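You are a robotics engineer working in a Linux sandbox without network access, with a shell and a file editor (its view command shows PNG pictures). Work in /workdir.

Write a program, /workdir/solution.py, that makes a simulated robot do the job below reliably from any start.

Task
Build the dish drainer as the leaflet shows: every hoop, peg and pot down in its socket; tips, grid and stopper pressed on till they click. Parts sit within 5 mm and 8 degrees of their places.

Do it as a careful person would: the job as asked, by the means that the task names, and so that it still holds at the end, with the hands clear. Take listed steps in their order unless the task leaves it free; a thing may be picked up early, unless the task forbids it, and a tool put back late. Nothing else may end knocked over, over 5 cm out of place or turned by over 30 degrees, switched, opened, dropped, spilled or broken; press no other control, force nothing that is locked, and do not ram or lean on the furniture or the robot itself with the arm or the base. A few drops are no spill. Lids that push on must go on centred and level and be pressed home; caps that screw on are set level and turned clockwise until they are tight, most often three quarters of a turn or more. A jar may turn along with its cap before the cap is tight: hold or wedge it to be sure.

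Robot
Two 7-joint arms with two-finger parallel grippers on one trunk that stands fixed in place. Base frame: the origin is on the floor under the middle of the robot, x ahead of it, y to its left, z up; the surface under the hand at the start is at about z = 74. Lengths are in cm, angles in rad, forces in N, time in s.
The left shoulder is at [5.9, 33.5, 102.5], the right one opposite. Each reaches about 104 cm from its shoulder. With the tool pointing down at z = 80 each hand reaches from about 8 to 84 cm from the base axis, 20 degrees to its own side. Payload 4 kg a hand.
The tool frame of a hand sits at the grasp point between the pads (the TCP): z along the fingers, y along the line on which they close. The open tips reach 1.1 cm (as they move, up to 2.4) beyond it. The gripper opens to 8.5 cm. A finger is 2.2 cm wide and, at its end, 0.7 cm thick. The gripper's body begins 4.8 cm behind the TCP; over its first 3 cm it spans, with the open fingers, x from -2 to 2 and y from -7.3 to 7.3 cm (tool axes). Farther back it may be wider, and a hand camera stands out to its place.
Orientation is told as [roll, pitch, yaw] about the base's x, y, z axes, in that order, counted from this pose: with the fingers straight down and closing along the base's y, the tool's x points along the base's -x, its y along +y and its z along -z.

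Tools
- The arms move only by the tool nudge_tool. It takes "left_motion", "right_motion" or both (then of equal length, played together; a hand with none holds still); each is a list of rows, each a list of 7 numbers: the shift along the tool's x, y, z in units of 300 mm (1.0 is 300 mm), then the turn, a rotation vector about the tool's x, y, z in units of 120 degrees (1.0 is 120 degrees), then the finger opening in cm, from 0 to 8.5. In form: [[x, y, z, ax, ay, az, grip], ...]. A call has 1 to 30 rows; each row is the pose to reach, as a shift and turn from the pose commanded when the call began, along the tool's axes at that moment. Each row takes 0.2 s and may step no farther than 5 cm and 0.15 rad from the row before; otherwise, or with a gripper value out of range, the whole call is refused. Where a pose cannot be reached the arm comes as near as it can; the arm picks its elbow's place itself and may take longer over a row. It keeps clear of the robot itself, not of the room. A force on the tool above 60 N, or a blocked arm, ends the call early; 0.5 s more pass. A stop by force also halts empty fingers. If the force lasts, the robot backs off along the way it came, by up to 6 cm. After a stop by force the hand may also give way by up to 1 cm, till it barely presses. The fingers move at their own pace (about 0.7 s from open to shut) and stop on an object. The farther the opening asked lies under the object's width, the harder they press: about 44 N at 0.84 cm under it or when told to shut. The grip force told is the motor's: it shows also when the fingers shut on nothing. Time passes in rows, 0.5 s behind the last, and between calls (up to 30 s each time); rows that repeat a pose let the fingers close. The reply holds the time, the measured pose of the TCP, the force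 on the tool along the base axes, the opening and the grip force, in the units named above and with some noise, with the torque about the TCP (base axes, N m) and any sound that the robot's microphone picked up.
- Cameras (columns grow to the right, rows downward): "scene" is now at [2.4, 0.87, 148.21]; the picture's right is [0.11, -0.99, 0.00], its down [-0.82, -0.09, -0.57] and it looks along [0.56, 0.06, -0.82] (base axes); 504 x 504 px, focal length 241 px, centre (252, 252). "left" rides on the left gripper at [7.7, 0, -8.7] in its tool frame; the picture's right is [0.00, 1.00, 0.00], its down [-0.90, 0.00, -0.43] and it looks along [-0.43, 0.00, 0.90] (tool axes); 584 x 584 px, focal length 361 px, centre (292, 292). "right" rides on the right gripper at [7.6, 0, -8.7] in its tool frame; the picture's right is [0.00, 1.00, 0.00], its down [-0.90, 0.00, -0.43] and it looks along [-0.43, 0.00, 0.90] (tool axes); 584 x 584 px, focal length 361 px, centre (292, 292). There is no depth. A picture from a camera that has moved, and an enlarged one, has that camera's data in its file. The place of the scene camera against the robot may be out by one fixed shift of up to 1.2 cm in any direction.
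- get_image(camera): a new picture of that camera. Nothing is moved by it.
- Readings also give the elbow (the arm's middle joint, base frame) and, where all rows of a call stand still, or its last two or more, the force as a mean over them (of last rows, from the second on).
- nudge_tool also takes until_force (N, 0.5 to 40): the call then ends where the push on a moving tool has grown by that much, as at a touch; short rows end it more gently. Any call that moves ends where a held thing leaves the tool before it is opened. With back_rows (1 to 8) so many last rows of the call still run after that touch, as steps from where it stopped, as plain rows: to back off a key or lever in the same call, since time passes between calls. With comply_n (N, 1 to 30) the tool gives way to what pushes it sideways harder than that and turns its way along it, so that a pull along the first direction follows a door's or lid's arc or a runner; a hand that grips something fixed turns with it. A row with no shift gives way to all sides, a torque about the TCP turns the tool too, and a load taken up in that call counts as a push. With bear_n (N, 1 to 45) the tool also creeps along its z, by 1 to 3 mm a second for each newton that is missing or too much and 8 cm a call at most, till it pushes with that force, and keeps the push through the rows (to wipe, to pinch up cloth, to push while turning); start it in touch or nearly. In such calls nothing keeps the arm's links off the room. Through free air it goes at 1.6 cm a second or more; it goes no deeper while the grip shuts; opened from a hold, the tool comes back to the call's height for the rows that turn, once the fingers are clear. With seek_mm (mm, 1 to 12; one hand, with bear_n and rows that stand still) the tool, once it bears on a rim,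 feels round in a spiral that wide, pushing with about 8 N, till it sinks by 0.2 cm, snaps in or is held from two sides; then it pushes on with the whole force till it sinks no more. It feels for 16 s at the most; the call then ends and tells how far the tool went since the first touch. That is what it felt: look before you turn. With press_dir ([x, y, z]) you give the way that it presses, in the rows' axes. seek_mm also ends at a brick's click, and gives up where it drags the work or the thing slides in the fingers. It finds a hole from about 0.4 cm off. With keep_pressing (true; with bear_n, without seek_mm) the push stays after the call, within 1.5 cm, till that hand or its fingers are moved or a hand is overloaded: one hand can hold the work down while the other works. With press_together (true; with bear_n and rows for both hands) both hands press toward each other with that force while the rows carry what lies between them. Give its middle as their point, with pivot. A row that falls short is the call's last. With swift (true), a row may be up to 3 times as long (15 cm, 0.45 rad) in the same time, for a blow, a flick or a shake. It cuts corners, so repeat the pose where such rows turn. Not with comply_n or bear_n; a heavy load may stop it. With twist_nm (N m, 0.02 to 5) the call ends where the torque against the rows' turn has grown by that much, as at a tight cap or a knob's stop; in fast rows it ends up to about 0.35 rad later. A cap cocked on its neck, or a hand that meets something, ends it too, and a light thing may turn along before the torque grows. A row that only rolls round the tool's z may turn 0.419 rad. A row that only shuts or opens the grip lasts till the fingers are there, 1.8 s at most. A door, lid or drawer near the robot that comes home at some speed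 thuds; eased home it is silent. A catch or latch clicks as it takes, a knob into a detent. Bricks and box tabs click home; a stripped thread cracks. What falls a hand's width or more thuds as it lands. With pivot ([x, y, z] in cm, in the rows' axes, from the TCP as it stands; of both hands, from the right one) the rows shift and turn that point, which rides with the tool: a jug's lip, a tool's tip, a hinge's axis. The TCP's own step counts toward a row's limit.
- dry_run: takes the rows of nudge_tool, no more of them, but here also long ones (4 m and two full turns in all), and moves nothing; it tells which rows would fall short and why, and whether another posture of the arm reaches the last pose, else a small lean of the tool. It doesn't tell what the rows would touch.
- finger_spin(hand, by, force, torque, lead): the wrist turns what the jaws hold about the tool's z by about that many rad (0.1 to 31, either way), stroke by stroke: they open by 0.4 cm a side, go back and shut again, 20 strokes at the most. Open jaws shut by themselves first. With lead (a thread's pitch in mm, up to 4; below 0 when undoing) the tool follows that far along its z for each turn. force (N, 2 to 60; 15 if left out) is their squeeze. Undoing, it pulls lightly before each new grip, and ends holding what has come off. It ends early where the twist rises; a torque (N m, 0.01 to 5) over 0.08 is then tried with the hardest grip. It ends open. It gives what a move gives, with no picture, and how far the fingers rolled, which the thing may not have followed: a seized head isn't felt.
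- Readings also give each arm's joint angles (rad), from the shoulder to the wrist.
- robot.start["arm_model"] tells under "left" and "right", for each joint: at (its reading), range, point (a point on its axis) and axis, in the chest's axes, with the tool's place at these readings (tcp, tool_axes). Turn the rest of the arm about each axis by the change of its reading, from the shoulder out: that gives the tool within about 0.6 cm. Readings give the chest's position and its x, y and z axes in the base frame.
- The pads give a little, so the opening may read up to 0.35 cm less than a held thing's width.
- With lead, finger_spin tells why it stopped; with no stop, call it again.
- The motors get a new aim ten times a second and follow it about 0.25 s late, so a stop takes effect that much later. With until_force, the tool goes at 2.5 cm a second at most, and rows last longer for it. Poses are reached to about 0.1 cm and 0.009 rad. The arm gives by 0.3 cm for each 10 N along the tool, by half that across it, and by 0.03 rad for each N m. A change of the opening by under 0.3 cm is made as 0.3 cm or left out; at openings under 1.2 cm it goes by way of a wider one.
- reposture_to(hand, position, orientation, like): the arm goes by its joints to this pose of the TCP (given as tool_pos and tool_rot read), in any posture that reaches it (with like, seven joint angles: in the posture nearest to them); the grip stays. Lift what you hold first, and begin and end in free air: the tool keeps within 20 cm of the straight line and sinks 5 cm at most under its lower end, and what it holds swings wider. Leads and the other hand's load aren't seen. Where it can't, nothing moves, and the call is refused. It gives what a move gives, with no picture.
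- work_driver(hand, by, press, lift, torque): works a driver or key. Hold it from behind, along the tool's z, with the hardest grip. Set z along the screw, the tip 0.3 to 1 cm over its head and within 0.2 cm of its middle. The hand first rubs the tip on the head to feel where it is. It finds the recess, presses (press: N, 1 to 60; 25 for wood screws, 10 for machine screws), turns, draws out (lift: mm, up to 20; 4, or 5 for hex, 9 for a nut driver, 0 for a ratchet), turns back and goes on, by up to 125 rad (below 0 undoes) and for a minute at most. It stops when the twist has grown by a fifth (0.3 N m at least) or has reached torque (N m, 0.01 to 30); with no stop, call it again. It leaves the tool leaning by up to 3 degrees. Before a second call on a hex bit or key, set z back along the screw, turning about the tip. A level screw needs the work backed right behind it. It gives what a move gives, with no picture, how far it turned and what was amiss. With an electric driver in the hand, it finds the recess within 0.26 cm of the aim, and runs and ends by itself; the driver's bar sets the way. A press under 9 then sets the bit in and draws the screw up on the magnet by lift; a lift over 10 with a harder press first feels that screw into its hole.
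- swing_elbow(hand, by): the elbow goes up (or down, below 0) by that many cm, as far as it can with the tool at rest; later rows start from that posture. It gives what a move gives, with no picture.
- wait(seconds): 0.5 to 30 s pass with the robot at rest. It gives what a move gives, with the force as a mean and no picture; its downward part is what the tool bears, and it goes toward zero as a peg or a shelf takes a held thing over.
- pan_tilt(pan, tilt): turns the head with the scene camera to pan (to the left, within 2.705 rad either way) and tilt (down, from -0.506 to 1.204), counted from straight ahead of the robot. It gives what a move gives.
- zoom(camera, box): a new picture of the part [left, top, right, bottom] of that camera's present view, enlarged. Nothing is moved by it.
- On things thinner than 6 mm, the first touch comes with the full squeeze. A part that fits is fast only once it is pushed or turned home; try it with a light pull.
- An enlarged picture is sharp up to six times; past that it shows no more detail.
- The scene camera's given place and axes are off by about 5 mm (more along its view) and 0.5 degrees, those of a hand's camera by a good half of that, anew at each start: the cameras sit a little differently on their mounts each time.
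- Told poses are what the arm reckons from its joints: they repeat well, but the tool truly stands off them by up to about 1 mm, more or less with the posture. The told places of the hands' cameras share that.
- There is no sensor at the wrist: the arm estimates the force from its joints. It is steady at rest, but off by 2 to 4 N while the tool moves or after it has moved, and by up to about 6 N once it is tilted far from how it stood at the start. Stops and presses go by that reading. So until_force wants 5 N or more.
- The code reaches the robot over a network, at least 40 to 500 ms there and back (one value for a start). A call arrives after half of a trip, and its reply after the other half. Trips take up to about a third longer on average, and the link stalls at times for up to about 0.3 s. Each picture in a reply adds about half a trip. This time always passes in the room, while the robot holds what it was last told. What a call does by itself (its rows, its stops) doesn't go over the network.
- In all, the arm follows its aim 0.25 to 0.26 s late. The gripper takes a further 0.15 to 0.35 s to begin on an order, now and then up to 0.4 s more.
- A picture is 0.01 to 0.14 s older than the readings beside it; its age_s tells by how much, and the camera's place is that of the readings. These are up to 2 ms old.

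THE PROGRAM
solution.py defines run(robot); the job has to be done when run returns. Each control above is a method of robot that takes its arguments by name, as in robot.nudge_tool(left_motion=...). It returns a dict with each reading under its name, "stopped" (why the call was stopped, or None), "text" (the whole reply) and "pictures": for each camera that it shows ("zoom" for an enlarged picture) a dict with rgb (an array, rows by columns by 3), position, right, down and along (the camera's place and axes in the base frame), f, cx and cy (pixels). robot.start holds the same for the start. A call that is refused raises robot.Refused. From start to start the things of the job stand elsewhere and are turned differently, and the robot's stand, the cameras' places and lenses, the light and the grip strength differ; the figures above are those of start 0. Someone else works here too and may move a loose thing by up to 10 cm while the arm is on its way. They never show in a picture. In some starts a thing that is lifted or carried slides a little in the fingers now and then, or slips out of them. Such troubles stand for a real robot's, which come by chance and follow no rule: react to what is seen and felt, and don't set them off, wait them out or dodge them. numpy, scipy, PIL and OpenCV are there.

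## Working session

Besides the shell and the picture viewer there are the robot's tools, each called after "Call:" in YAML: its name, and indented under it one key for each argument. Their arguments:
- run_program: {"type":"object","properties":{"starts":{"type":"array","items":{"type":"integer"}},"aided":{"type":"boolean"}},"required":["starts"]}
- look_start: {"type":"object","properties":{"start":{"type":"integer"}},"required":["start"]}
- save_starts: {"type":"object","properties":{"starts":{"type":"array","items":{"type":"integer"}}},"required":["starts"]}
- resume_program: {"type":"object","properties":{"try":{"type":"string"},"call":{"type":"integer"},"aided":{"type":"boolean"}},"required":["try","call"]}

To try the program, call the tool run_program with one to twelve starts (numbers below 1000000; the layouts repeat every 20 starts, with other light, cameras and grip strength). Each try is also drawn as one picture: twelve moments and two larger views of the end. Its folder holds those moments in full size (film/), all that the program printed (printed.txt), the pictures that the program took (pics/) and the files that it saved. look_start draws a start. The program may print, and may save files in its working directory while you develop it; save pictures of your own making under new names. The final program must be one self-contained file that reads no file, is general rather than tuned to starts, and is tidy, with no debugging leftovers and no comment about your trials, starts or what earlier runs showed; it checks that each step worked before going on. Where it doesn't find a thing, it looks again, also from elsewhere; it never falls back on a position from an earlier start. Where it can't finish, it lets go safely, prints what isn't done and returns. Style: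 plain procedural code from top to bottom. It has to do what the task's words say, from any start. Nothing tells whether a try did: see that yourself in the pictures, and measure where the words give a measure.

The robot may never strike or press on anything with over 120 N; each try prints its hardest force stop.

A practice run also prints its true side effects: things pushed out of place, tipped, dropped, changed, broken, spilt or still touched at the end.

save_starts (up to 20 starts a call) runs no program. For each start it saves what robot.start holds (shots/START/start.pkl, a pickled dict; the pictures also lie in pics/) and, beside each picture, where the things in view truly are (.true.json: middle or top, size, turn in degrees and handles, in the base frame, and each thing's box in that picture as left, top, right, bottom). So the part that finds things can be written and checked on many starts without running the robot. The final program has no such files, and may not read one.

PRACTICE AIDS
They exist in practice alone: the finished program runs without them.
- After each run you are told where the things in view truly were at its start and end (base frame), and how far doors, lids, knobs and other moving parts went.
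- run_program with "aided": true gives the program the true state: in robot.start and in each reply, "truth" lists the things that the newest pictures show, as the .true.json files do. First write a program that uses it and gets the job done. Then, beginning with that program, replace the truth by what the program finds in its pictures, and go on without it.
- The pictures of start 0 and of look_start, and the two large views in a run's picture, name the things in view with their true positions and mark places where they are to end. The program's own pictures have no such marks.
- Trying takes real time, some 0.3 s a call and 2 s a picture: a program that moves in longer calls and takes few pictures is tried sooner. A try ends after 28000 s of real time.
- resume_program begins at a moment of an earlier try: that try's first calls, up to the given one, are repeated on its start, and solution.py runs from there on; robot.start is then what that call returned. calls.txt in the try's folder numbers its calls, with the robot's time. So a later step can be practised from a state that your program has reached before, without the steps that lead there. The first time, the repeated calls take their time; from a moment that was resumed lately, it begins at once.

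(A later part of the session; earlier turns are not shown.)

```bash
cd /workdir && cat src/parts.py
```

```text
# ---------------------------------------------------------------- finding parts

def ramp(values, zero, one):
    return np.clip((values - zero) / (one - zero), 0, 1)


def colour_map(picture, colour):
    """How much each pixel looks like the colour, judged against the grey of the base."""
    if colour not in picture:
        light, red, yellow = (picture["tone"] - WORLD["grey"][picture["camera"]]).astype(np.float32).transpose(2, 0, 1)
        warmth = (red + yellow) / 0.36
        plain = ramp(red, -0.2, -0.08)
        picture[colour] = {
            "teal": lambda: ramp(red, -0.08, -0.4),
            "orange": lambda: ramp(warmth, 1.7, 2.7),
            "wood": lambda: ramp(warmth, 0.55, 0.75) * ramp(warmth, 1.7, 1.45) * ramp(light, -0.5, -0.3),
            "black": lambda: plain * ramp(warmth, 0.85, 0.55) * ramp(light, -0.3, -0.65),
            "white": lambda: (plain * ramp(warmth, 0.95, 0.65) * ramp(light, -1.2, -0.7)
                              * ramp(warmth + np.maximum(light, 0), 0.1, 0.3)),
        }[colour]()
    return picture[colour]


def in_sight(camera, points, pack):
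    """Which points are not hidden from the camera's place by the solids."""
    lengths = np.linalg.norm(camera - points, axis=1)
    rays = (camera - points) / lengths[:, None]
    middle = points.mean(0)
    spread = np.linalg.norm(points - middle, axis=1).max() + 1.5
    near = distances(pack, np.linspace(middle, camera, int(lengths.mean() / 2) + 2)).min(1) < spread
    along, seen = np.full(len(points), 0.35), np.ones(len(points), bool)
    if near.any():
        pack = [column[near] for column in pack]
        for _ in range(24):
            todo = np.flatnonzero(seen & (along < lengths - 3))
            if not len(todo):
                break
            gaps = distances(pack, points[todo] + along[todo, None] * rays[todo]).min(0)
            seen[todo] = gaps > 0.06
            along[todo] += np.maximum(gaps, 0.25)
    return seen


def outline(picture, kind, frame, pack):
    """The visible outline of a part: its points, their pixels, their outward normals, and the share they make up."""
    camera = eye(picture)
    starts, ends = [], []
    for cloud in CLOUDS[kind]:
        points = apply(frame, cloud)
        corners = cv2.convexHull(project(picture, points, camera).astype(np.float32), returnPoints=False).ravel()
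        starts.append(points[corners])
        ends.append(points[np.roll(corners, -1)])
    firsts = np.cumsum([0] + [len(corners) for corners in starts[:-1]])
    starts, ends = np.concatenate(starts), np.concatenate(ends)
    anchors = project(picture, starts, camera)
    sides = project(picture, ends, camera) - anchors
    normals = unit(sides[:, ::-1] * [1, -1])
    run = np.r_[0, np.cumsum(np.linalg.norm(sides, axis=1))]
    count = 60 + 15 * len(firsts)
    side, share = np.divmod(np.interp((np.arange(count) + 0.5) / count * run[-1], run, np.arange(len(run))), 1)
    side = side.astype(int)
    points = starts[side] + share[:, None] * (ends - starts)[side]
    pixels = project(picture, points, camera)
    depths = (pixels + 1.5 * normals[side]) @ normals.T - (normals * anchors).sum(1)
    outer = (np.maximum.reduceat(depths, firsts, axis=1) > 0).all(1)
    seen = outer & in_frame(picture, pixels, 5)
    if seen.any():
        seen[seen] = in_sight(camera[:3, 3], points[seen], pack)
    return points[seen], pixels[seen], normals[side][seen], seen.sum() / max(outer.sum(), 1)


def find_edges(picture, colour, pixels, normals, reach, scale):
    """For each pixel, the offset along its normal to the best edge of that colour, and how clear the edge is."""
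    step = max(0.5, 0.015 * scale)
    blur = max(1.0, 0.035 * scale) / step
    side = int(np.ceil(max(2.0, 0.1 * scale) / step))
    count = int(np.ceil(max(reach * scale, 1.5) / step)) + 1
    offsets = np.arange(-count - 2 * side, count + 2 * side + 1) * step
    lines = pixels[:, None] + offsets[:, None] * normals[:, None]
    profile = sample(picture["rgb"], lines).astype(np.float32) + 8
    profile = cv2.GaussianBlur(profile / profile.mean(1, keepdims=True), (2 * int(2.5 * blur) + 1, 1), blur)
    slope = np.gradient(profile, axis=1) * 3.5 * blur
    grey = slope.mean(-1)
    strength = np.sqrt(grey ** 2 + 5 * ((slope - grey[..., None]) ** 2).sum(-1))
    likeness = cv2.blur(sample(colour_map(picture, colour), lines), (side | 1, 1))
    inside, outside = likeness[:, side:-3 * side], likeness[:, 3 * side:-side]
    floor, tolerance = (0.3, 0.5) if colour == "white" else (0.0, 0.85)
    strength, offsets = strength[:, 2 * side:-2 * side], offsets[2 * side:-2 * side]
    clarity = strength / (strength + 0.15) * (floor + (1 - floor) * inside) * (1 - tolerance * outside)
    before, peak, after = strength[:, :-2], strength[:, 1:-1], strength[:, 2:]
    clarity = clarity[:, 1:-1] * (peak >= before) * (peak >= after)
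    best = (clarity * np.exp(-0.7 * (offsets[1:-1] / offsets[-1]) ** 2)).argmax(1)
    at = np.arange(len(best)), best
    return offsets[1:-1][best] + step * vertex(before[at], peak[at], after[at]), clarity[at]


def belief(frame, shifts, turns, axes=np.eye(3), pivot=None):
    """What is known of a pose beforehand: its spreads along and about the axes, turning about the pivot."""
    return frame, np.r_[shifts, turns], axes, frame[:3, 3] if pivot is None else np.asarray(pivot, float)


def blockers(pictures, leave_out=None):
    solids = scene_solids(leave_out)
    return [(picture, packed(solids + picture["arms"])) for picture in pictures]


def fit_part(kind, views, prior, reaches, frame=None):
    """The pose at which the part's outline lies best on the edges in the pictures."""
    expected, spreads, axes, pivot = prior
    frame = expected if frame is None else frame
    grip = apply(inverse(expected), pivot)
    stiffness = np.kron(np.eye(2), axes.T) / spreads[:, None]
    size = 6 + 2 * len(views)
    for reach in reaches:
        centre = apply(frame, grip)
        rows, misses, weights = [np.zeros((0, size))], [[]], [[]]
        for k, (picture, pack) in enumerate(views):
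            points, pixels, normals, share = outline(picture, kind, frame, pack)
            if len(points) < 6:
                continue
            camera = eye(picture)
            local = apply(inverse(camera), points)
            scale = picture["f"] / local[:, 2]
            offsets, clarity = find_edges(picture, COLOUR[kind], pixels, normals, reach, scale.mean())
            ways = np.c_[normals, -(normals * local[:, :2]).sum(1) / local[:, 2]] @ camera[:3, :3].T
            row = np.zeros((len(points), size))
            row[:, :3], row[:, 3:6], row[:, 6 + 2 * k:8 + 2 * k] = ways, np.cross(points - centre, ways), normals
            rows.append(row)
            misses.append(offsets / scale)
            weights.append(clarity ** 2 * share * 60 / len(points) / (0.03 ** 2 + (0.5 / scale) ** 2))
        rows, misses, weights = np.concatenate(rows), np.concatenate(misses), np.concatenate(weights)
        held = np.diag(np.r_[np.zeros(6), np.full(size - 6, 1 / 0.06 ** 2)])
        held[:6, :6] = stiffness.T @ stiffness
        pull = -held[:, :6] @ np.r_[centre - pivot, turn_vector(frame[:3, :3] @ expected[:3, :3].T)]
        change = np.zeros(size)
        for width in np.geomspace(reach, max(reach / 4, 0.04), 5):
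            trust = weights / (1 + ((misses - rows @ change) / width) ** 2) ** 2
            change = np.linalg.solve(rows.T * trust @ rows + held, rows.T @ (trust * misses) + pull)
        rotation = turn(change[3:6]) @ frame[:3, :3]
        frame = pose(centre + change[:3] - rotation @ grip, rotation)
    return frame


def hollowness(kind, views, frame):
    """Above zero if the part's mouth looks darker than its rim, and its other end does not."""
    height, facing, inner, outer = MOUTH[kind]
    angles = np.arange(16) * np.pi / 8
    circle = np.c_[np.cos(angles), np.sin(angles), np.zeros(16)]
    total, weight = 0.0, 0.1
    for sign in (1, -1):
        end = frame @ pose([0, 0, height if sign > 0 else HEIGHT[kind] - height])
        rim = apply(end, np.linspace(inner - 0.05, outer - 0.05, 4)[:, None, None] * circle)
        hole = apply(end, np.concatenate([circle * inner * 0.3, circle * inner * 0.65]))
        for picture, pack in views:
            camera = eye(picture)[:3, 3]
            squareness = sign * facing * end[:3, 2] @ unit(camera - end[:3, 3])
            if (squareness > 0.15 and in_frame(picture, project(picture, rim)).all()
                    and in_sight(camera, hole, pack).all()):
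                edge, middle = (sample(picture["tone"], project(picture, points))[..., 0] for points in (rim, hole))
                contrast = np.median(edge.max(0)) - middle.mean() + middle.std()
                if DEBUG: note("   hollow", kind, round(np.degrees(tilt_of(frame))), sign, round(squareness, 2), round(float(contrast), 2))
                total += sign * squareness * np.clip((contrast - 0.17) / 0.1, -1, 1)
                weight += squareness
    return total / weight


def match(kind, views, frame):
    """How well the pictures bear out the part at this pose (0 to 1), and how many whole outlines that rests on."""
    total, weight = 0.0, 0.0
    for picture, pack in views:
        points, pixels, normals, share = outline(picture, kind, frame, pack)
        if len(points) >= 6:
            scale = picture["f"] / np.linalg.norm(points.mean(0) - eye(picture)[:3, 3])
            offsets, clarity = find_edges(picture, COLOUR[kind], pixels, normals, 0.22, scale)
            shift = np.linalg.solve(normals.T * clarity @ normals + 0.05 * len(points) * np.eye(2),
                                    normals.T @ (clarity * offsets))
            near = np.exp(-0.5 * (offsets - normals @ shift) ** 2 / ((0.06 * scale) ** 2 + 0.5 ** 2))
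            total += share * np.mean(ramp(clarity, 0.08, 0.35) * near)
            weight += share
    return total / (weight + 0.02), weight


def resting(kind, rotation, position, floor):
    """The pose with this rotation, its middle over the position, and its lowest point on the floor."""
    frame = pose(-rotation @ [0, 0, HEIGHT[kind] / 2], rotation)
    return shifted(frame, [position[0], position[1], floor - lowest(kind, frame)])


def rest_rotations(kind):
    rotations = []
    for tilt in np.radians(RESTS[kind]):
        upright = abs(np.sin(tilt)) < 0.01
        if "hoop" in kind:
            headings = np.arange(12 if upright else 24) * np.pi / 12
        else:
            headings = [0] if upright else np.arange(0, 2 * np.pi, np.pi / (4 if HEIGHT[kind] < 3 else 8))
        rotations += [yawed(heading) @ turn([0, tilt, 0]) for heading in headings]
    return rotations


def cover(picture, solids):
    """Where the solids show in the picture."""
    mask = np.zeros((picture["size"],) * 2, np.float32)
    view = inverse(eye(picture))
    for frame, half, radius in solids:
        local = apply(view @ frame, surface_points(half + 0.1, radius, max(radius / 2, half.max() / 3)))
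        pixels = project(picture, local[local[:, 2] > 1], np.eye(4))
        if len(pixels) > 2:
            cv2.fillConvexPoly(mask, cv2.convexHull(pixels.astype(np.int32)), 1)
    return mask


def colour_volume(pictures, colour, xs, ys, zs):
    """For each place in a block of space, how well the pictures agree that something unknown has the colour."""
    points = np.stack(np.meshgrid(zs, xs, ys, indexing="ij"), -1)[..., [1, 2, 0]]
    known = leaflet_solids()[:1] + [solid for part in WORLD["parts"] for solid in part_solids(part["kind"], part["pose"])]
    total, count = np.zeros(points.shape[:3], np.float32), np.full(points.shape[:3], 0.5, np.float32)
    for picture in pictures:
        free = 1 - cover(picture, known + picture["arms"])
        free[[0, -1]] = free[:, [0, -1]] = 0
        both = sample(np.dstack([free * colour_map(picture, colour), free]), project(picture, points))
        total += both[..., 0]
        count += both[..., 1]
    return total / count


def probe_points(kind):
    """Points within the part, and points a little outside it."""
    pack = packed(part_solids(kind, np.eye(4)))
    points = np.random.default_rng(0).uniform([-4.5, -7, -1.5], [4.5, 7, HEIGHT[kind] + 1.5], (30000, 3))
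    depth = distances(pack, points).min(0)
    return points[(depth < -0.25) & (depth > -0.9)][:40], points[(depth > 0.9) & (depth < 1.4)][:60]


def likely_places(kind, pictures, low, high, count):
    """The places where the colours suggest the part, each with the poses worth trying there."""
    cell, pad = 0.5, 20
    xs, ys = (np.arange(low[k] - pad * cell, high[k] + pad * cell, cell) for k in (0, 1))
    zs = TABLE + 0.25 + np.arange(0, max(HEIGHT[kind] + 1, 6 if "pot" in kind else 3), cell)
    volume = colour_volume(pictures, COLOUR[kind], xs, ys, zs) ** 2
    grid = level_grid(xs[pad:-pad], ys[pad:-pad], TABLE)
    inner, outer = probe_points(kind)
    rotations, maps = rest_rotations(kind), []
    for rotation in rotations:
        frame = resting(kind, rotation, (0, 0), 0.4)
        shell = apply(frame, outer)
        shell = shell[(shell[:, 2] > 0.4) & (shell[:, 2] < zs[-1] - TABLE)]
        means = [sum(volume[min(k, len(zs) - 1), pad + i:i - pad, pad + j:j - pad]
                     for i, j, k in np.round((points - [0, 0, 0.25]) / cell).astype(int)) / len(points)
                 for points in (apply(frame, inner), shell)]
        maps.append(means[0] - 0.8 * means[1])
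    maps = np.array(maps) * (table_margin(grid) > 0)
    places = []
    while len(places) < count and maps.max() > 0.08:
        _, i, j = np.unravel_index(maps.argmax(), maps.shape)
        near = np.linalg.norm(grid - grid[i, j], axis=-1) < (1.6 if kind in ("tip", "stopper", "peg") else 3.0)
        scores, cells = maps[:, near].max(1), maps[:, near].argmax(1)
        chosen = [n for n in np.argsort(-scores) if HEIGHT[kind] < 3 or scores[n] > 0.75 * scores.max()]
        places.append((scores.max(), [resting(kind, rotations[n], grid[near][cells[n]], TABLE + 0.4)
                                      for n in chosen[:18 if HEIGHT[kind] < 3 else 4]]))
        maps[:, near] = 0
    return places


def stands_in_holder(kind, frame):
    return ("hoop" in kind or kind == "peg") and tilt_of(frame) < 0.3


def rest_pose(kind, views, frames):
    """The best fit among the part's ways of resting that start from these poses, as (score, pose)."""
    fixtures = packed(fixture_solids())

    def hovering(frame):
        return 0.0 if stands_in_holder(kind, frame) else distances(fixtures, apply(frame, SURFACE[kind])).min()

    def fitted(frame, rise, lean, reaches, strictness=0.4):
        prior = belief(frame, [2, 2, rise], [lean, lean, 0.5], pivot=middle_of(kind, frame))
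        frame = fit_part(kind, views, prior, reaches)
        score, weight = match(kind, views, frame)
        score = score * min(1.0, weight / 0.6) - strictness * ramp(abs(hovering(frame)), 0.15, 0.9)
        return score + (0.08 * hollowness(kind, views, frame) if kind in MOUTH and score > 0.2 else 0.0), frame

    def best(fits):
        return max(fits, key=lambda fit: fit[0])

    rough = sorted((fitted(frame, 0.4, 0.02, (0.9, 0.5), 0.0) for frame in frames), key=lambda fit: -fit[0])
    level, leaning = [], []
    for score, frame in rough[:3]:
        tilt = min(np.radians(RESTS[kind]), key=lambda rest: abs(rest - tilt_of(frame)))
        rotation = turn(unit(np.cross(UP, frame[:3, 2])) * (tilt - tilt_of(frame))) @ frame[:3, :3]
        middle = middle_of(kind, frame)
        floors = set(floor_height(box_round(middle, np.ptp(apply(frame, SURFACE[kind]), axis=0) / 2 + 0.5)))
        for floor in {TABLE + BOARD_TOP} if stands_in_holder(kind, frame) else floors:
            level.append(fitted(resting(kind, rotation, middle, floor), 0.02, 0.003, (0.5, 0.3, 0.2)))
        if score > 0.15 and (max(floors) > TABLE or not WORLD["boards"]):
            frame = fitted(frame, 0.5, 0.6, (0.7, 0.5, 0.3, 0.3))[1]
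            for _ in range(2):
                score, frame = fitted(shifted(frame, -hovering(frame) * UP), 0.06, 0.1, (0.3, 0.2))
            lean = np.abs(np.radians(RESTS[kind]) - tilt_of(frame)).min()
            if lean > (0.2 if kind in ("tip", "stopper") else 0.07):
                leaning.append((score - 0.02, frame))
    return best(level + leaning)


def search(kind, pictures, low, high, wanted):
    """Adds up to so many parts of the kind, found between the corners of a stretch of table, to the known ones."""
    views = blockers(pictures)
    fits = []
    for strength, frames in likely_places(kind, pictures, low, high, wanted + 3):
        if sum(score > 0.6 for score, _ in fits) < wanted:
            fits.append(rest_pose(kind, views, frames))
            note("  fit", kind, round(float(strength), 2), round(fits[-1][0], 2), middle_of(kind, fits[-1][1]), round(np.degrees(tilt_of(fits[-1][1]))))
    found = []
    for score, frame in sorted(fits, key=lambda fit: -fit[0]):
        taken = [solid for part in WORLD["parts"] for solid in part_solids(part["kind"], part["pose"])]
        free = not taken or np.mean(distances(packed(taken), apply(frame, probe_points(kind)[0])).min(0) < 0) < 0.3
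        if score > 0.35 and free and len(found) < wanted:
            found.append(dict(kind=kind, pose=frame, place=None, score=score))
            WORLD["parts"].append(found[-1])
    return found


# ---------------------------------------------------------------- table, leaflet and boards

def note_grey(picture):
    """Takes the colour of the base's floor as this camera's grey."""
    floor = level_grid(np.arange(-14.0, 8), np.array([-4.0, -3, 3, 4, 5]), BASE_FLOOR).reshape(-1, 3)
    WORLD["grey"][picture["camera"]] = np.median(sample(picture["tone"], project(picture, apply(WORLD["base"], floor))), 0)


def find_table(pictures):
    """Maps how far each place is from the table's edge, and from anything that is not bare wood."""
    grid = level_grid(np.arange(0.0, 100), np.arange(-90.0, 90), TABLE)
    wood = np.max([sample(colour_map(picture, "wood") * (1 - cover(picture, picture["arms"])), project(picture, grid))
                   for picture in pictures], 0)
    wood = cv2.morphologyEx((wood > 0.5).astype(np.uint8), cv2.MORPH_OPEN, np.ones((3, 3)))
    _, labels, sizes, _ = cv2.connectedComponentsWithStats(wood)
    top = np.zeros_like(wood)
    large = wood * (sizes[labels, 4] > 0.15 * sizes[1:, 4].max())
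    cv2.fillConvexPoly(top, cv2.convexHull(cv2.findNonZero(large)), 1)
    WORLD["table"] = np.dstack([cv2.distanceTransform(np.pad(mask, 1), cv2.DIST_L2, 5)[1:-1, 1:-1]
                                for mask in (top, wood & top)])


def table_margin(points, layer=0):
    return sample(WORLD["table"], np.asarray(points)[..., 1::-1] + [90.5, 0.5])[..., layer]


def find_leaflet(picture):
    """The pose of the leaflet's lower edge, from its pale margin against the table and the wall."""
    paleness = picture["tone"] @ np.float32([0.5, -1, -1])
    along = np.linspace(-1, 1, 25)
    edge = np.r_[np.c_[21 * along, 0 * along], np.c_[21.1 + 0 * along, 15 + 14 * along],
                 np.c_[-21.1 + 0 * along, 15 + 14 * along]]
    inwards = np.repeat([[0, 1.0], [-1, 0], [1, 0]], 25, axis=0)
    places = level_grid(WORLD["base"][0, 3] + np.arange(12, 40, 0.6), np.arange(-30, 40, 0.6), TABLE)
    best = (0.08, None)
    for angle in np.arange(-0.4, 0.41, 0.02):
        frame = pose(rotation=yawed(angle)) @ LEAFLET_LEAN
        inner, outer = (sample(paleness, project(picture, places[:, :, None] + apply(
            frame, np.c_[np.zeros(75), edge + depth * inwards]))) for depth in (0.45, -0.9))
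        score = np.clip(inner - outer, -0.2, 0.3).mean(-1)
        if score.max() > best[0]:
            best = (score.max(), pose(places.reshape(-1, 3)[score.argmax()], yawed(angle)))
    note("leaflet", best[0], best[1] is not None and (best[1][:2, 3], np.arctan2(best[1][1, 0], best[1][0, 0])))
    return best[1]


def find_boards():
    """Places the two boards under the hoops and pegs that stand in them."""
    standing = [part for part in WORLD["parts"] if part["place"] is None and stands_in_holder(part["kind"], part["pose"])]
    hoops = [part["pose"] for part in standing if "hoop" in part["kind"]]
    pegs = sorted((part["pose"][:3, 3] for part in standing if part["kind"] == "peg"), key=lambda foot: foot[0])
    if len(hoops) == 6:
        way = sum(frame[:3, 1] * np.sign(frame[0, 1]) for frame in hoops)
        middle = np.mean([frame[:2, 3] for frame in hoops], 0)
        WORLD["boards"]["hoops"] = pose([*middle, TABLE], yawed(np.arctan2(way[1], way[0]))), HOOP_HOLDERS
    if len(pegs) == 3:
        way = unit(pegs[2] - pegs[0])
        middle = np.mean(pegs, 0) - PEG_HOLDERS[1][0] * way
        WORLD["boards"]["pegs"] = pose([*middle[:2], TABLE], yawed(np.arctan2(way[1], way[0]))), PEG_HOLDERS
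```

```bash
cd /workdir && cat src/plan.py
```

```text
# ---------------------------------------------------------------- reach and room

def high_elbow(hand, wrist):
    """Where the elbow is when it stands highest."""
    span = np.clip(np.linalg.norm(wrist - SHOULDER[hand], axis=-1, keepdims=True), 12, UPPER_ARM + FOREARM - 0.01)
    way = unit(wrist - SHOULDER[hand])
    along = (UPPER_ARM ** 2 - FOREARM ** 2 + span ** 2) / (2 * span)
    return SHOULDER[hand] + along * way + np.sqrt(UPPER_ARM ** 2 - along ** 2) * unit(UP - way * way[..., 2:])


def wrapped(angle):
    return (angle + np.pi) % (2 * np.pi) - np.pi


def swing_and_twist(hand, tools):
    """The tool's lean as a rotation vector, the wrist's bearing from the shoulder, and the twist counted from it."""
    axis = tools[..., :3, 2]
    out = tools[..., :3, 3] - WRIST * axis - SHOULDER[hand]
    bearing = np.arctan2(out[..., 1], out[..., 0])
    swing = unit(np.cross(axis, UP)) * np.arccos(np.clip(-axis[..., 2:], -1, 1))
    across = tools[..., :3, 0] + (axis - UP) * tools[..., 2:3, 0] / (1.001 - axis[..., 2:])
    return swing, bearing, wrapped(np.arctan2(across[..., 1], across[..., 0]) - bearing + 0.3 * SIDE[hand])


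def strain(hand, tools, lift=0.0):
    """How awkward each tool pose is for the arm, also when raised by the lift; infinite if it is out of reach."""
    axis = tools[..., :3, 2]
    wrist = tools[..., :3, 3] - WRIST * axis
    out = wrist - SHOULDER[hand]
    span = np.linalg.norm(out, axis=-1)
    longest = np.maximum(span, np.linalg.norm(out + lift * UP, axis=-1))
    overhead = np.linalg.norm(out + (lift - UPPER_ARM) * UP, axis=-1)
    forearm = unit(wrist - high_elbow(hand, wrist))
    bend = np.arccos(np.clip((forearm * axis).sum(-1), -1, 1))
    roll = np.arccos(np.clip((unit(np.cross(forearm, axis)) * unit(np.cross(UP, out))).sum(-1), -1, 1))
    _, bearing, twist = swing_and_twist(hand, tools)
    ramps = [(longest, 66, 71.5), (span, 37, 29), (bend, 1.7, 2.0), (bend, 0.45, 0.0), (roll, 1.5, 2.8),
             (np.abs(twist), 1.7, 2.6), (overhead, 38, 28), (-SIDE[hand] * bearing, 0.6, 1.2), (out[..., 0], 22, 12)]
    beyond = (longest > 71.5) | (span < 29) | (bend > 2.0) | (np.abs(twist) > 2.6) | (out[..., 0] < 12)
    return np.where(beyond, np.inf, 2 * sum(ramp(*limits) ** 2 for limits in ramps))


@functools.lru_cache(None)
def hand_points(opening, coarse=False):
    """Points on the gripper, and the room that each of them needs."""
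    clouds = []
    for frame, half, radius in gripper_solids(opening):
        spacing = max(radius, 0.5) * 0.7 if coarse and radius else 30 if coarse else 0.6 - 0.08 * min(frame[2, 3], 0)
        clouds.append(apply(frame, surface_points(half, radius, spacing)))
    points = np.concatenate(clouds)
    return points, np.interp(-points[:, 2], [2, 8, 25], [0.1, 0.5, 1.2])


def obstacles(hand, leave_out=None):
    """All that the hand has to keep off."""
    other = next(name for name in SIDE if name != hand)
    idle = parking(other)
    solids = scene_solids(leave_out) + robot_solids(other, idle, 8.5, high_elbow(other, apply(idle, [0, 0, -WRIST])))
    solids.append(block([-10, -40, TABLE], [13, 40, 110]))
    if WORLD["unexplored"]:
        solids.append(block([-50, -150, TABLE], [200, 150, TABLE + 15]))
    return packed(solids)


def room(pack, tool, points, needs):
    """The least room to spare between points that ride with the tool and the obstacles."""
    near = distances(pack, apply(tool, [[0, 0, z] for z in (8, 0, -8, -16, -24, -32)])).min(1) < 15
    if not near.any():
        return 3.0
    return (distances([column[near] for column in pack], apply(tool, points)) - needs).min()


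def moving_points(hand, opening):
    """The gripper's points together with those of what it holds."""
    points, needs = hand_points(round(opening, 1))
    if WORLD["held"] is None or WORLD["held"]["hand"] != hand:
        return points, needs
    load = apply(WORLD["held"]["in_hand"], SURFACE[WORLD["held"]["part"]["kind"]])
    return np.r_[points, load], np.r_[needs, np.full(len(load), 0.3)]


# ---------------------------------------------------------------- travelling

def parking(hand):
    return pose([35, 63 * SIDE[hand], 103], pointing_down(np.pi + 0.3 * SIDE[hand]))


def within_reach(hand, tool):
    """The pose, moved level towards or away from the shoulder as far as the arm needs."""
    out = apply(tool, [0, 0, -WRIST]) - SHOULDER[hand]
    radius = np.hypot(out[0], out[1])
    least = np.sqrt(max(29 ** 2 - out[2] ** 2, 30 ** 2 - (out[2] - UPPER_ARM) ** 2, 1))
    most = np.sqrt(max(71.5 ** 2 - out[2] ** 2, 1))
    return shifted(tool, np.r_[out[:2] * (np.clip(radius, least, most) / radius - 1), 0])


def crossing(hand, start, goal):
    """Poses from start to goal that twist the wrist the way round that its joint allows."""
    ends = []
    for tool in (start, goal):
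        swing, bearing, twist = swing_and_twist(hand, tool)
        ends.append(np.r_[tool[:3, 3], swing, bearing + twist - 0.3 * SIDE[hand] + np.pi])
    change = ends[1] - ends[0]
    count = int(max(np.linalg.norm(change[:3]) / 4.6, (np.linalg.norm(change[3:6]) + abs(change[6])) / 0.135)) + 1
    between = [pose(v[:3], turn(v[3:6]) @ pointing_down(v[6])) for v in np.linspace(*ends, count + 1)[1:-1]]
    return [within_reach(hand, tool) for tool in between] + [goal]


def route(hand, start, goal, opening):
    """Waypoints to the goal: straight if there is room, or else over the top at the lowest level that has room."""
    held = WORLD["held"]
    pack = obstacles(hand, held and held["part"])
    body = moving_points(hand, opening)
    wanted = min(1.5, room(pack, start, *body) - 0.1, room(pack, goal, *body) - 0.1)
    best = (-np.inf, None)
    for level in [0, *np.arange(min(start[2, 3], goal[2, 3]) + 2.5, 116, 2.5)]:
        first, last = (within_reach(hand, shifted(tool, (level - tool[2, 3]) * UP)) if level > tool[2, 3] else tool
                       for tool in (start, goal))
        middle = [first] + crossing(hand, first, last)
        spare = min(room(pack, tool, *body) for tool in [first] + subdivide(first, middle, 2.4, 0.14))
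        if spare > best[0] + 0.1:
            best = (spare, middle + [goal])
        if spare > (1.5 if level else max(wanted, 0.0)):
            return middle + [goal]
    return best[1]


def reachable(hand, way):
    """Asks the arm whether it can go from where it is to the grasp and on to where the part is let go."""
    here, grasp, end = WORLD["aim"][hand], way["grasp"], way["end"]
    stops = [here, lookout(grasp), grasp, shifted(grasp, 10 * UP), shifted(end, 10 * UP), end]
    keys = [key for a, b in zip(stops, stops[1:]) for key in crossing(hand, a, b)[::-6][::-1]]
    try:
        text = order("dry_run", **{hand + "_motion": rows_to(hand, keys[:30])})["text"]
    except WORLD["robot"].Refused:
        return True
    short = re.search(r"fall short: rows? (\d+)", text)
    if short:
        note("  dry run:", text[:170], len(keys))
        early = int(short.group(1)) <= next(n for n, key in enumerate(keys) if key is stops[3]) + 1
        WORLD["shunned"].append((hand, grasp if early else end))
    return not short


def travel(hand, goal, opening=None):
    """Takes the hand to the goal, round all that is known. Returns whether it got there."""
    if WORLD["busy"] not in (None, hand):
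        park(WORLD["busy"])
    WORLD["busy"] = hand
    opening = WORLD["opening"][hand] if opening is None else opening
    waypoints = route(hand, WORLD["aim"][hand], goal, max(opening, reading(hand, "opening")))
    if opening > WORLD["opening"][hand] + 0.3 and gap_between(WORLD["aim"][hand], waypoints[0])[0] > 1:
        move(hand, waypoints[:1], step=4.8)
    move(hand, waypoints, opening, step=4.8, rest=1)
    distance, swing = gap_between(goal, tool_pose(hand))
    return distance < 0.5 and swing < 0.04


def park(hand):
    """Takes the hand out of the way, and puts its arm back into its usual posture if it has lost that."""
    if gap_between(tool_pose(hand), parking(hand))[0] < 1:
        return
    if not travel(hand, parking(hand)) or reading(hand, "elbow")[2] < 122 or reading(hand, "joint angles")[5] < 0:
        straighten(hand)
    WORLD["busy"] = None


def straighten(hand):
    here = WORLD["aim"][hand]
    move(hand, [within_reach(hand, shifted(here, max(108 - here[2, 3], 0) * UP))])
    goal = parking(hand)
    note("  straighten", hand, reading(hand, "joint angles"))
    with contextlib.suppress(WORLD["robot"].Refused):
        order("reposture_to", hand=hand, position=goal[:3, 3].tolist(), like=WORLD["posture"][hand],
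              orientation=Rotation.from_matrix(goal[:3, :3] @ FINGERS_DOWN).as_euler("xyz").tolist())
    WORLD["aim"][hand] = tool_pose(hand)


def shunned(hand, tools):
    """An extra cost for poses like those that did not work before."""
    cost = np.zeros(tools.shape[:-2])
    for failed_hand, failed in WORLD["shunned"]:
        alike = (tools[..., :3, :3] * failed[:3, :3]).sum((-1, -2)) > 1 + 2 * np.cos(0.4)
        cost += 3.0 * (failed_hand == hand) * alike * (np.linalg.norm(tools[..., :3, 3] - failed[:3, 3], axis=-1) < 4)
    return cost


def effort(hand, tools):
    """A small cost for going to each pose from where the arm is."""
    twists = [swing_and_twist(hand, frames)[2] for frames in (tools, WORLD["aim"][hand])]
    across = ramp(-SIDE[hand] * tools[..., 1, 3], 0, 25)
    return 0.12 * np.abs(twists[0] - twists[1]) + 0.4 * (WORLD["busy"] not in (None, hand)) + across


# ---------------------------------------------------------------- looking

def look_at(point, half, distance, earlier=(), hands=tuple(SIDE), slant=0.55):
    """Takes a hand camera to where it sees the point anew, and returns its picture of the box round it."""
    leans = [np.zeros(3)] + [yawed(k * np.pi / 4) @ [lean, 0, 0] for k in range(8) for lean in (0.3, 0.6)]
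    rotations = [turn(lean) @ pointing_down(k * np.pi / 8) for lean in leans for k in range(16)]
    choices = []
    for hand in hands:
        tools = np.array([viewing_pose(hand, point, distance, rotation, -0.12) for rotation in rotations])
        rays = unit((tools @ WORLD["camera_place"][hand])[:, :3, 3] - point)
        costs = strain(hand, tools) + effort(hand, tools) + shunned(hand, tools) + 0.8 * (1 + tools[:, 2, 2])
        costs += 6 * (np.arccos(rays[:, 2]) - slant) ** 2
        for picture in earlier:
            costs += 3 * ramp(np.arccos(np.clip(rays @ unit(eye(picture)[:3, 3] - point), -1, 1)), 1.4 * slant, 0) ** 2
        pack = obstacles(hand)
        near = np.asarray(point) + 0.3 * CUBE * np.minimum(half, 4)
        sights = packed([solid for solid in scene_solids() if distances(packed([solid]), [point]).min() > 1.5])
        for n in np.argsort(costs)[:40]:
            if costs[n] < min([cost for cost, _, _ in choices], default=50):
                camera = (tools[n] @ WORLD["camera_place"][hand])[:3, 3]
                hidden = 1 - in_sight(camera, near, sights).mean()
                tight = room(pack, tools[n], *moving_points(hand, 8.5)) < 1.5
                choices.append((costs[n] + 3 * hidden + 100 * tight, hand, tools[n]))
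    cost, hand, tool = min(choices, key=lambda choice: choice[0], default=(np.inf, None, None))
    if cost > 50:
        return look_at(point, half, distance + 8, earlier, hands, slant) if distance < 50 else None
    if not travel(hand, tool):
        WORLD["shunned"].append((hand, tool))
    return snapshot(hand, box_round(point, half))


# ---------------------------------------------------------------- choosing grasps

@functools.lru_cache(None)
def holds(kind):
    """The ways to hold a part: the tool's pose in the part's frame, its angle to the part's axis, and a cost."""
    width, (low, high), heights = GRIPS[kind]
    reach = finger_length(width)
    gripper = packed(gripper_solids(width + 0.3))
    found = []
    if "hoop" in kind:
        for angle, depth in itertools.product(np.radians(range(-40, 41, 10)), (0.25, 0.45, 0.9)):
            rotation = yawed(np.pi / 2) @ pointing_down(0, angle)
            tool = pose([0, 0, HEIGHT[kind] - 0.6] - rotation[:, 2] * (reach - depth), rotation)
            found.append((tool, angle, 0.9 - depth))
    pads = itertools.product((0, -0.35, 0.35, -0.7, 0.7), (0.0, 0.15, 0.3, 0.6, 1.0))
    for (across, depth), angle, height in itertools.product(pads, np.radians(range(-170, 181, 10)), heights):
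        rotation = pointing_down(0, angle)
        tool = pose([0, 4.5 * ("hoop" in kind), height] - rotation @ [across, 0, reach - depth], rotation)
        line = apply(inverse(tool), np.linspace([0, 0, low], [0, 0, high], 80))
        on_pad = (np.abs(line[:, 0]) < 1.0) & (line[:, 2] < reach) & (line[:, 2] > reach - 3.6)
        contact = on_pad.mean() * (high - low)
        if contact > 0.45 and distances(gripper, apply(inverse(tool), SURFACE[kind])).min() > 0.1:
            cost = 2 * ramp(contact, min(0.65 * (high - low), 2.1), 0.4) + 0.6 * abs(across) + 0.2 * (height < heights[0])
            found.append((tool, angle, cost + 3 * ("hoop" in kind)))
    return [np.array(column) for column in zip(*found)]


def spins(kind, frame):
    """The frames that describe the same placing of the part."""
    if "hoop" in kind:
        return np.array([frame, frame @ pose(rotation=yawed(np.pi))])
    level = frame_along(frame[:3, 3], frame[:3, 2])
    return np.array([level @ pose(rotation=yawed(k * np.pi / 12)) for k in range(24)])


def floor_room(tools, opening):
    """The room between the floor and the gripper, once its fingers have closed a little from this opening."""
    points, needs = hand_points(round(max(opening - 1, 0), 1), True)
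    heights = tools[..., 2, :3] @ points.T + tools[..., 2, 3:] - needs
    return heights.min(-1) - floor_height(tools[..., :3, 3] + 1.5 * tools[..., :3, 2])


def crowding(spare):
    return np.where(spare < 0, np.inf, 2 * ramp(spare, 0.45, 0) ** 2)


def roomiest(pack, tools, costs, opening, limit):
    """The cheapest of these poses, counting how tight it is to come down to each. Returns (cost, index)."""
    body = hand_points(round(opening, 1))
    floor = crowding(floor_room(tools, opening))
    best = (limit, None)
    for n in np.argsort(costs + floor):
        if costs[n] + floor[n] >= best[0] - 0.05 or WORLD["patience"] <= 0:
            break
        tight = floor[n]
        for rise in (0, 1.5, 3.5, 6, 9):
            WORLD["patience"] -= 1
            tight = max(tight, crowding(room(pack, shifted(tools[n], rise * UP), *body) - 0.03 * rise))
            if costs[n] + tight >= best[0]:
                break
        best = min(best, (costs[n] + tight, n), key=lambda choice: choice[0])
    return best


def lookout(grasp):
    """Where the hand waits before a grasp, with the part in its camera's view."""
    return shifted(grasp, 2 * UP - 8 * grasp[:3, 2])


def open_for(kind):
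    """The opening at which the fingers pass by the part on both sides."""
    return 1.0 + (2.8 if kind == "stopper" else GRIPS[kind][0])


def plan_transfer(part, goals, goal_costs, angle_costs, limit):
    """The easiest way to take the part and bring it to one of the goals, or None if none costs less than the limit."""
    kind = part["kind"]
    grips, _, hold_costs = holds(kind)
    release = GRIPS[kind][0] + 0.6
    grasps = spins(kind, part["pose"])[None] @ grips[:, None]
    floor = crowding(floor_room(grasps, open_for(kind)))
    options, best = [], None
    for hand in SIDE:
        costs = strain(hand, grasps, 11) + effort(hand, grasps) + shunned(hand, grasps) + 6 * grasps[..., 2, 1] ** 2
        costs += (hold_costs + angle_costs)[:, None]
        pack = obstacles(hand, part)
        options += [(bound, hand, n, costs[n], pack) for n, bound in enumerate((costs + floor).min(1)) if bound < limit]
    WORLD["patience"] = 6000
    for bound, hand, n, costs, pack in sorted(options, key=lambda option: option[0]):
        if bound + goal_costs.min() >= limit - 0.05:
            break
        ends = goals @ grips[n]
        end_costs = strain(hand, ends, 11) + shunned(hand, ends) + goal_costs
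        least = (end_costs + crowding(floor_room(ends, release))).min()
        taking, i = roomiest(pack, grasps[n], costs, open_for(kind), limit - least) if bound + least < limit else (0, None)
        if i is not None:
            end_costs += 0.1 * np.abs(swing_and_twist(hand, ends)[2] - swing_and_twist(hand, grasps[n, i])[2])
            giving, j = roomiest(pack, ends, end_costs, release, limit - taking)
            if j is not None:
                limit = taking + giving
                best = dict(hand=hand, hold=grips[n], grasp=grasps[n, i], goal=goals[j], end=ends[j], cost=limit)
    return best


def plan_release(goals, goal_costs):
    """The best of the goals for the part as it now sits in the hand, or None."""
    hand, part, in_hand = (WORLD["held"][key] for key in ("hand", "part", "in_hand"))
    ends = goals @ inverse(in_hand)
    WORLD["patience"] = 2000
    costs = strain(hand, ends, 6) + effort(hand, ends) + shunned(hand, ends) + goal_costs
    n = roomiest(obstacles(hand, part), ends, costs, GRIPS[part["kind"]][0] + 0.6, 30)[1]
    return None if n is None else goals[n]


def part_at(step):
    return next((part for part in WORLD["parts"] if part["place"] == step), None)


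def seat_pose(step):
    """Where the part of this step has to end: on the base, or on the part that carries it."""
    kind, k = step
    carrier = part_at((CARRIER.get(kind), k))
    if carrier is None:
        return WORLD["base"] @ pose(SEATS[step])
    return carrier["pose"] @ pose([0, 0, SEATS[step][2] - BASE_FLOOR])


def seat_goals(step):
    """The poses at which a part may be let go in its seat, and their costs. Some drop the last bit by themselves."""
    seats = spins(step[0], seat_pose(step))
    early = (0.0,) if step[0] in CLICKS else (0.0, 0.4, 0.8, 1.1)
    return np.array([shifted(seat, rise * UP) for rise in early for seat in seats]), 1.2 * np.repeat(early, len(seats))


def free_spots(part):
    """A few clear places on the table, easy to reach and not far from the part."""
    grid = level_grid(np.arange(24.0, 75, 2), np.arange(-70.0, 70, 2), TABLE).reshape(-1, 3)
    solids = [solid for solid in scene_solids(part) if solid[1][0] < 100]
    space = np.minimum.reduce([distances(packed(solids), grid + 0.5 * UP).min(0),
                               table_margin(grid, 1) + 2, table_margin(grid) - 1])
    radius = np.min([np.linalg.norm((grid - shoulder)[:, :2], axis=1) for shoulder in SHOULDER.values()], 0)
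    costs = 4 * ramp(space, 12, 4) ** 2 + np.abs(radius - 48) / 10 + np.linalg.norm(grid - part["pose"][:3, 3], axis=1) / 30
    costs[space < 4] = np.inf
    spots = []
    while len(spots) < 2 and costs.min() < np.inf:
        spots.append(grid[costs.argmin()])
        costs[np.linalg.norm(grid - spots[-1], axis=1) < 10] = np.inf
    return spots


def table_goals(part):
    """The poses at which the part may be let go on clear table, the cheaper the nearer to upright it will rest."""
    kind, tilt = part["kind"], np.degrees(tilt_of(part["pose"]))
    leans = [(lean, lean / 20) for lean in range(0, RIGHTS_ITSELF.get(kind, -1) + 1, 5 if kind == "grid" else 10)]
    leans += [(rest + off, 3 + rest / 45 + abs(off) / 20 + 3 * (rest > tilt - 20))
              for rest in RESTS[kind] if rest > 0 for off in (0, -15, 15) if rest + off <= 180]
    goals, costs = [pose()], [np.inf]
    for spot, (lean, cost), heading in itertools.product(free_spots(part), leans, np.arange(12) * np.pi / 6):
        frame = resting(kind, yawed(heading) @ turn([0, np.radians(lean), 0]), spot, TABLE + 0.15)
        outwards = unit((spot - SHOULDER["left" if spot[1] > 0 else "right"]) * [1, 1, 0])
        for spin in (0, np.pi):
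            goals.append(frame @ pose(rotation=yawed(spin)))
            costs.append(cost + 2 * abs(frame[:3, 2] @ outwards) * (lean > 60))
    return np.array(goals), np.array(costs)


def choose_way(part, step, detours):
    """A way straight to the seat if there is an easy one, or else by way of the table. Returns it, or None."""
    kind = part["kind"]
    angles = np.abs(holds(kind)[1])
    steepest, weight = (0.9, 5.0) if kind in CLICKS else (1.6, 1.3)
    slants = np.where(angles > steepest, np.inf, 0.4 * (angles > 0) + weight * angles ** 2)
    upright = tilt_of(part["pose"]) < 0.75
    easy = 20 if stands_in_holder(kind, part["pose"]) or detours > 3 or upright and detours else 4.5
    for _ in range(8):
        way = None
        if upright or kind not in CLICKS:
            way = plan_transfer(part, *seat_goals(step), slants, easy)
        detour = None if way else plan_transfer(part, *table_goals(part), 0 * angles, 25)
        way = way or detour or plan_transfer(part, *seat_goals(step), slants, 20)
        if way is None or reachable(way["hand"], way):
            return way and dict(way, detour=detour is not None)
    return None
```

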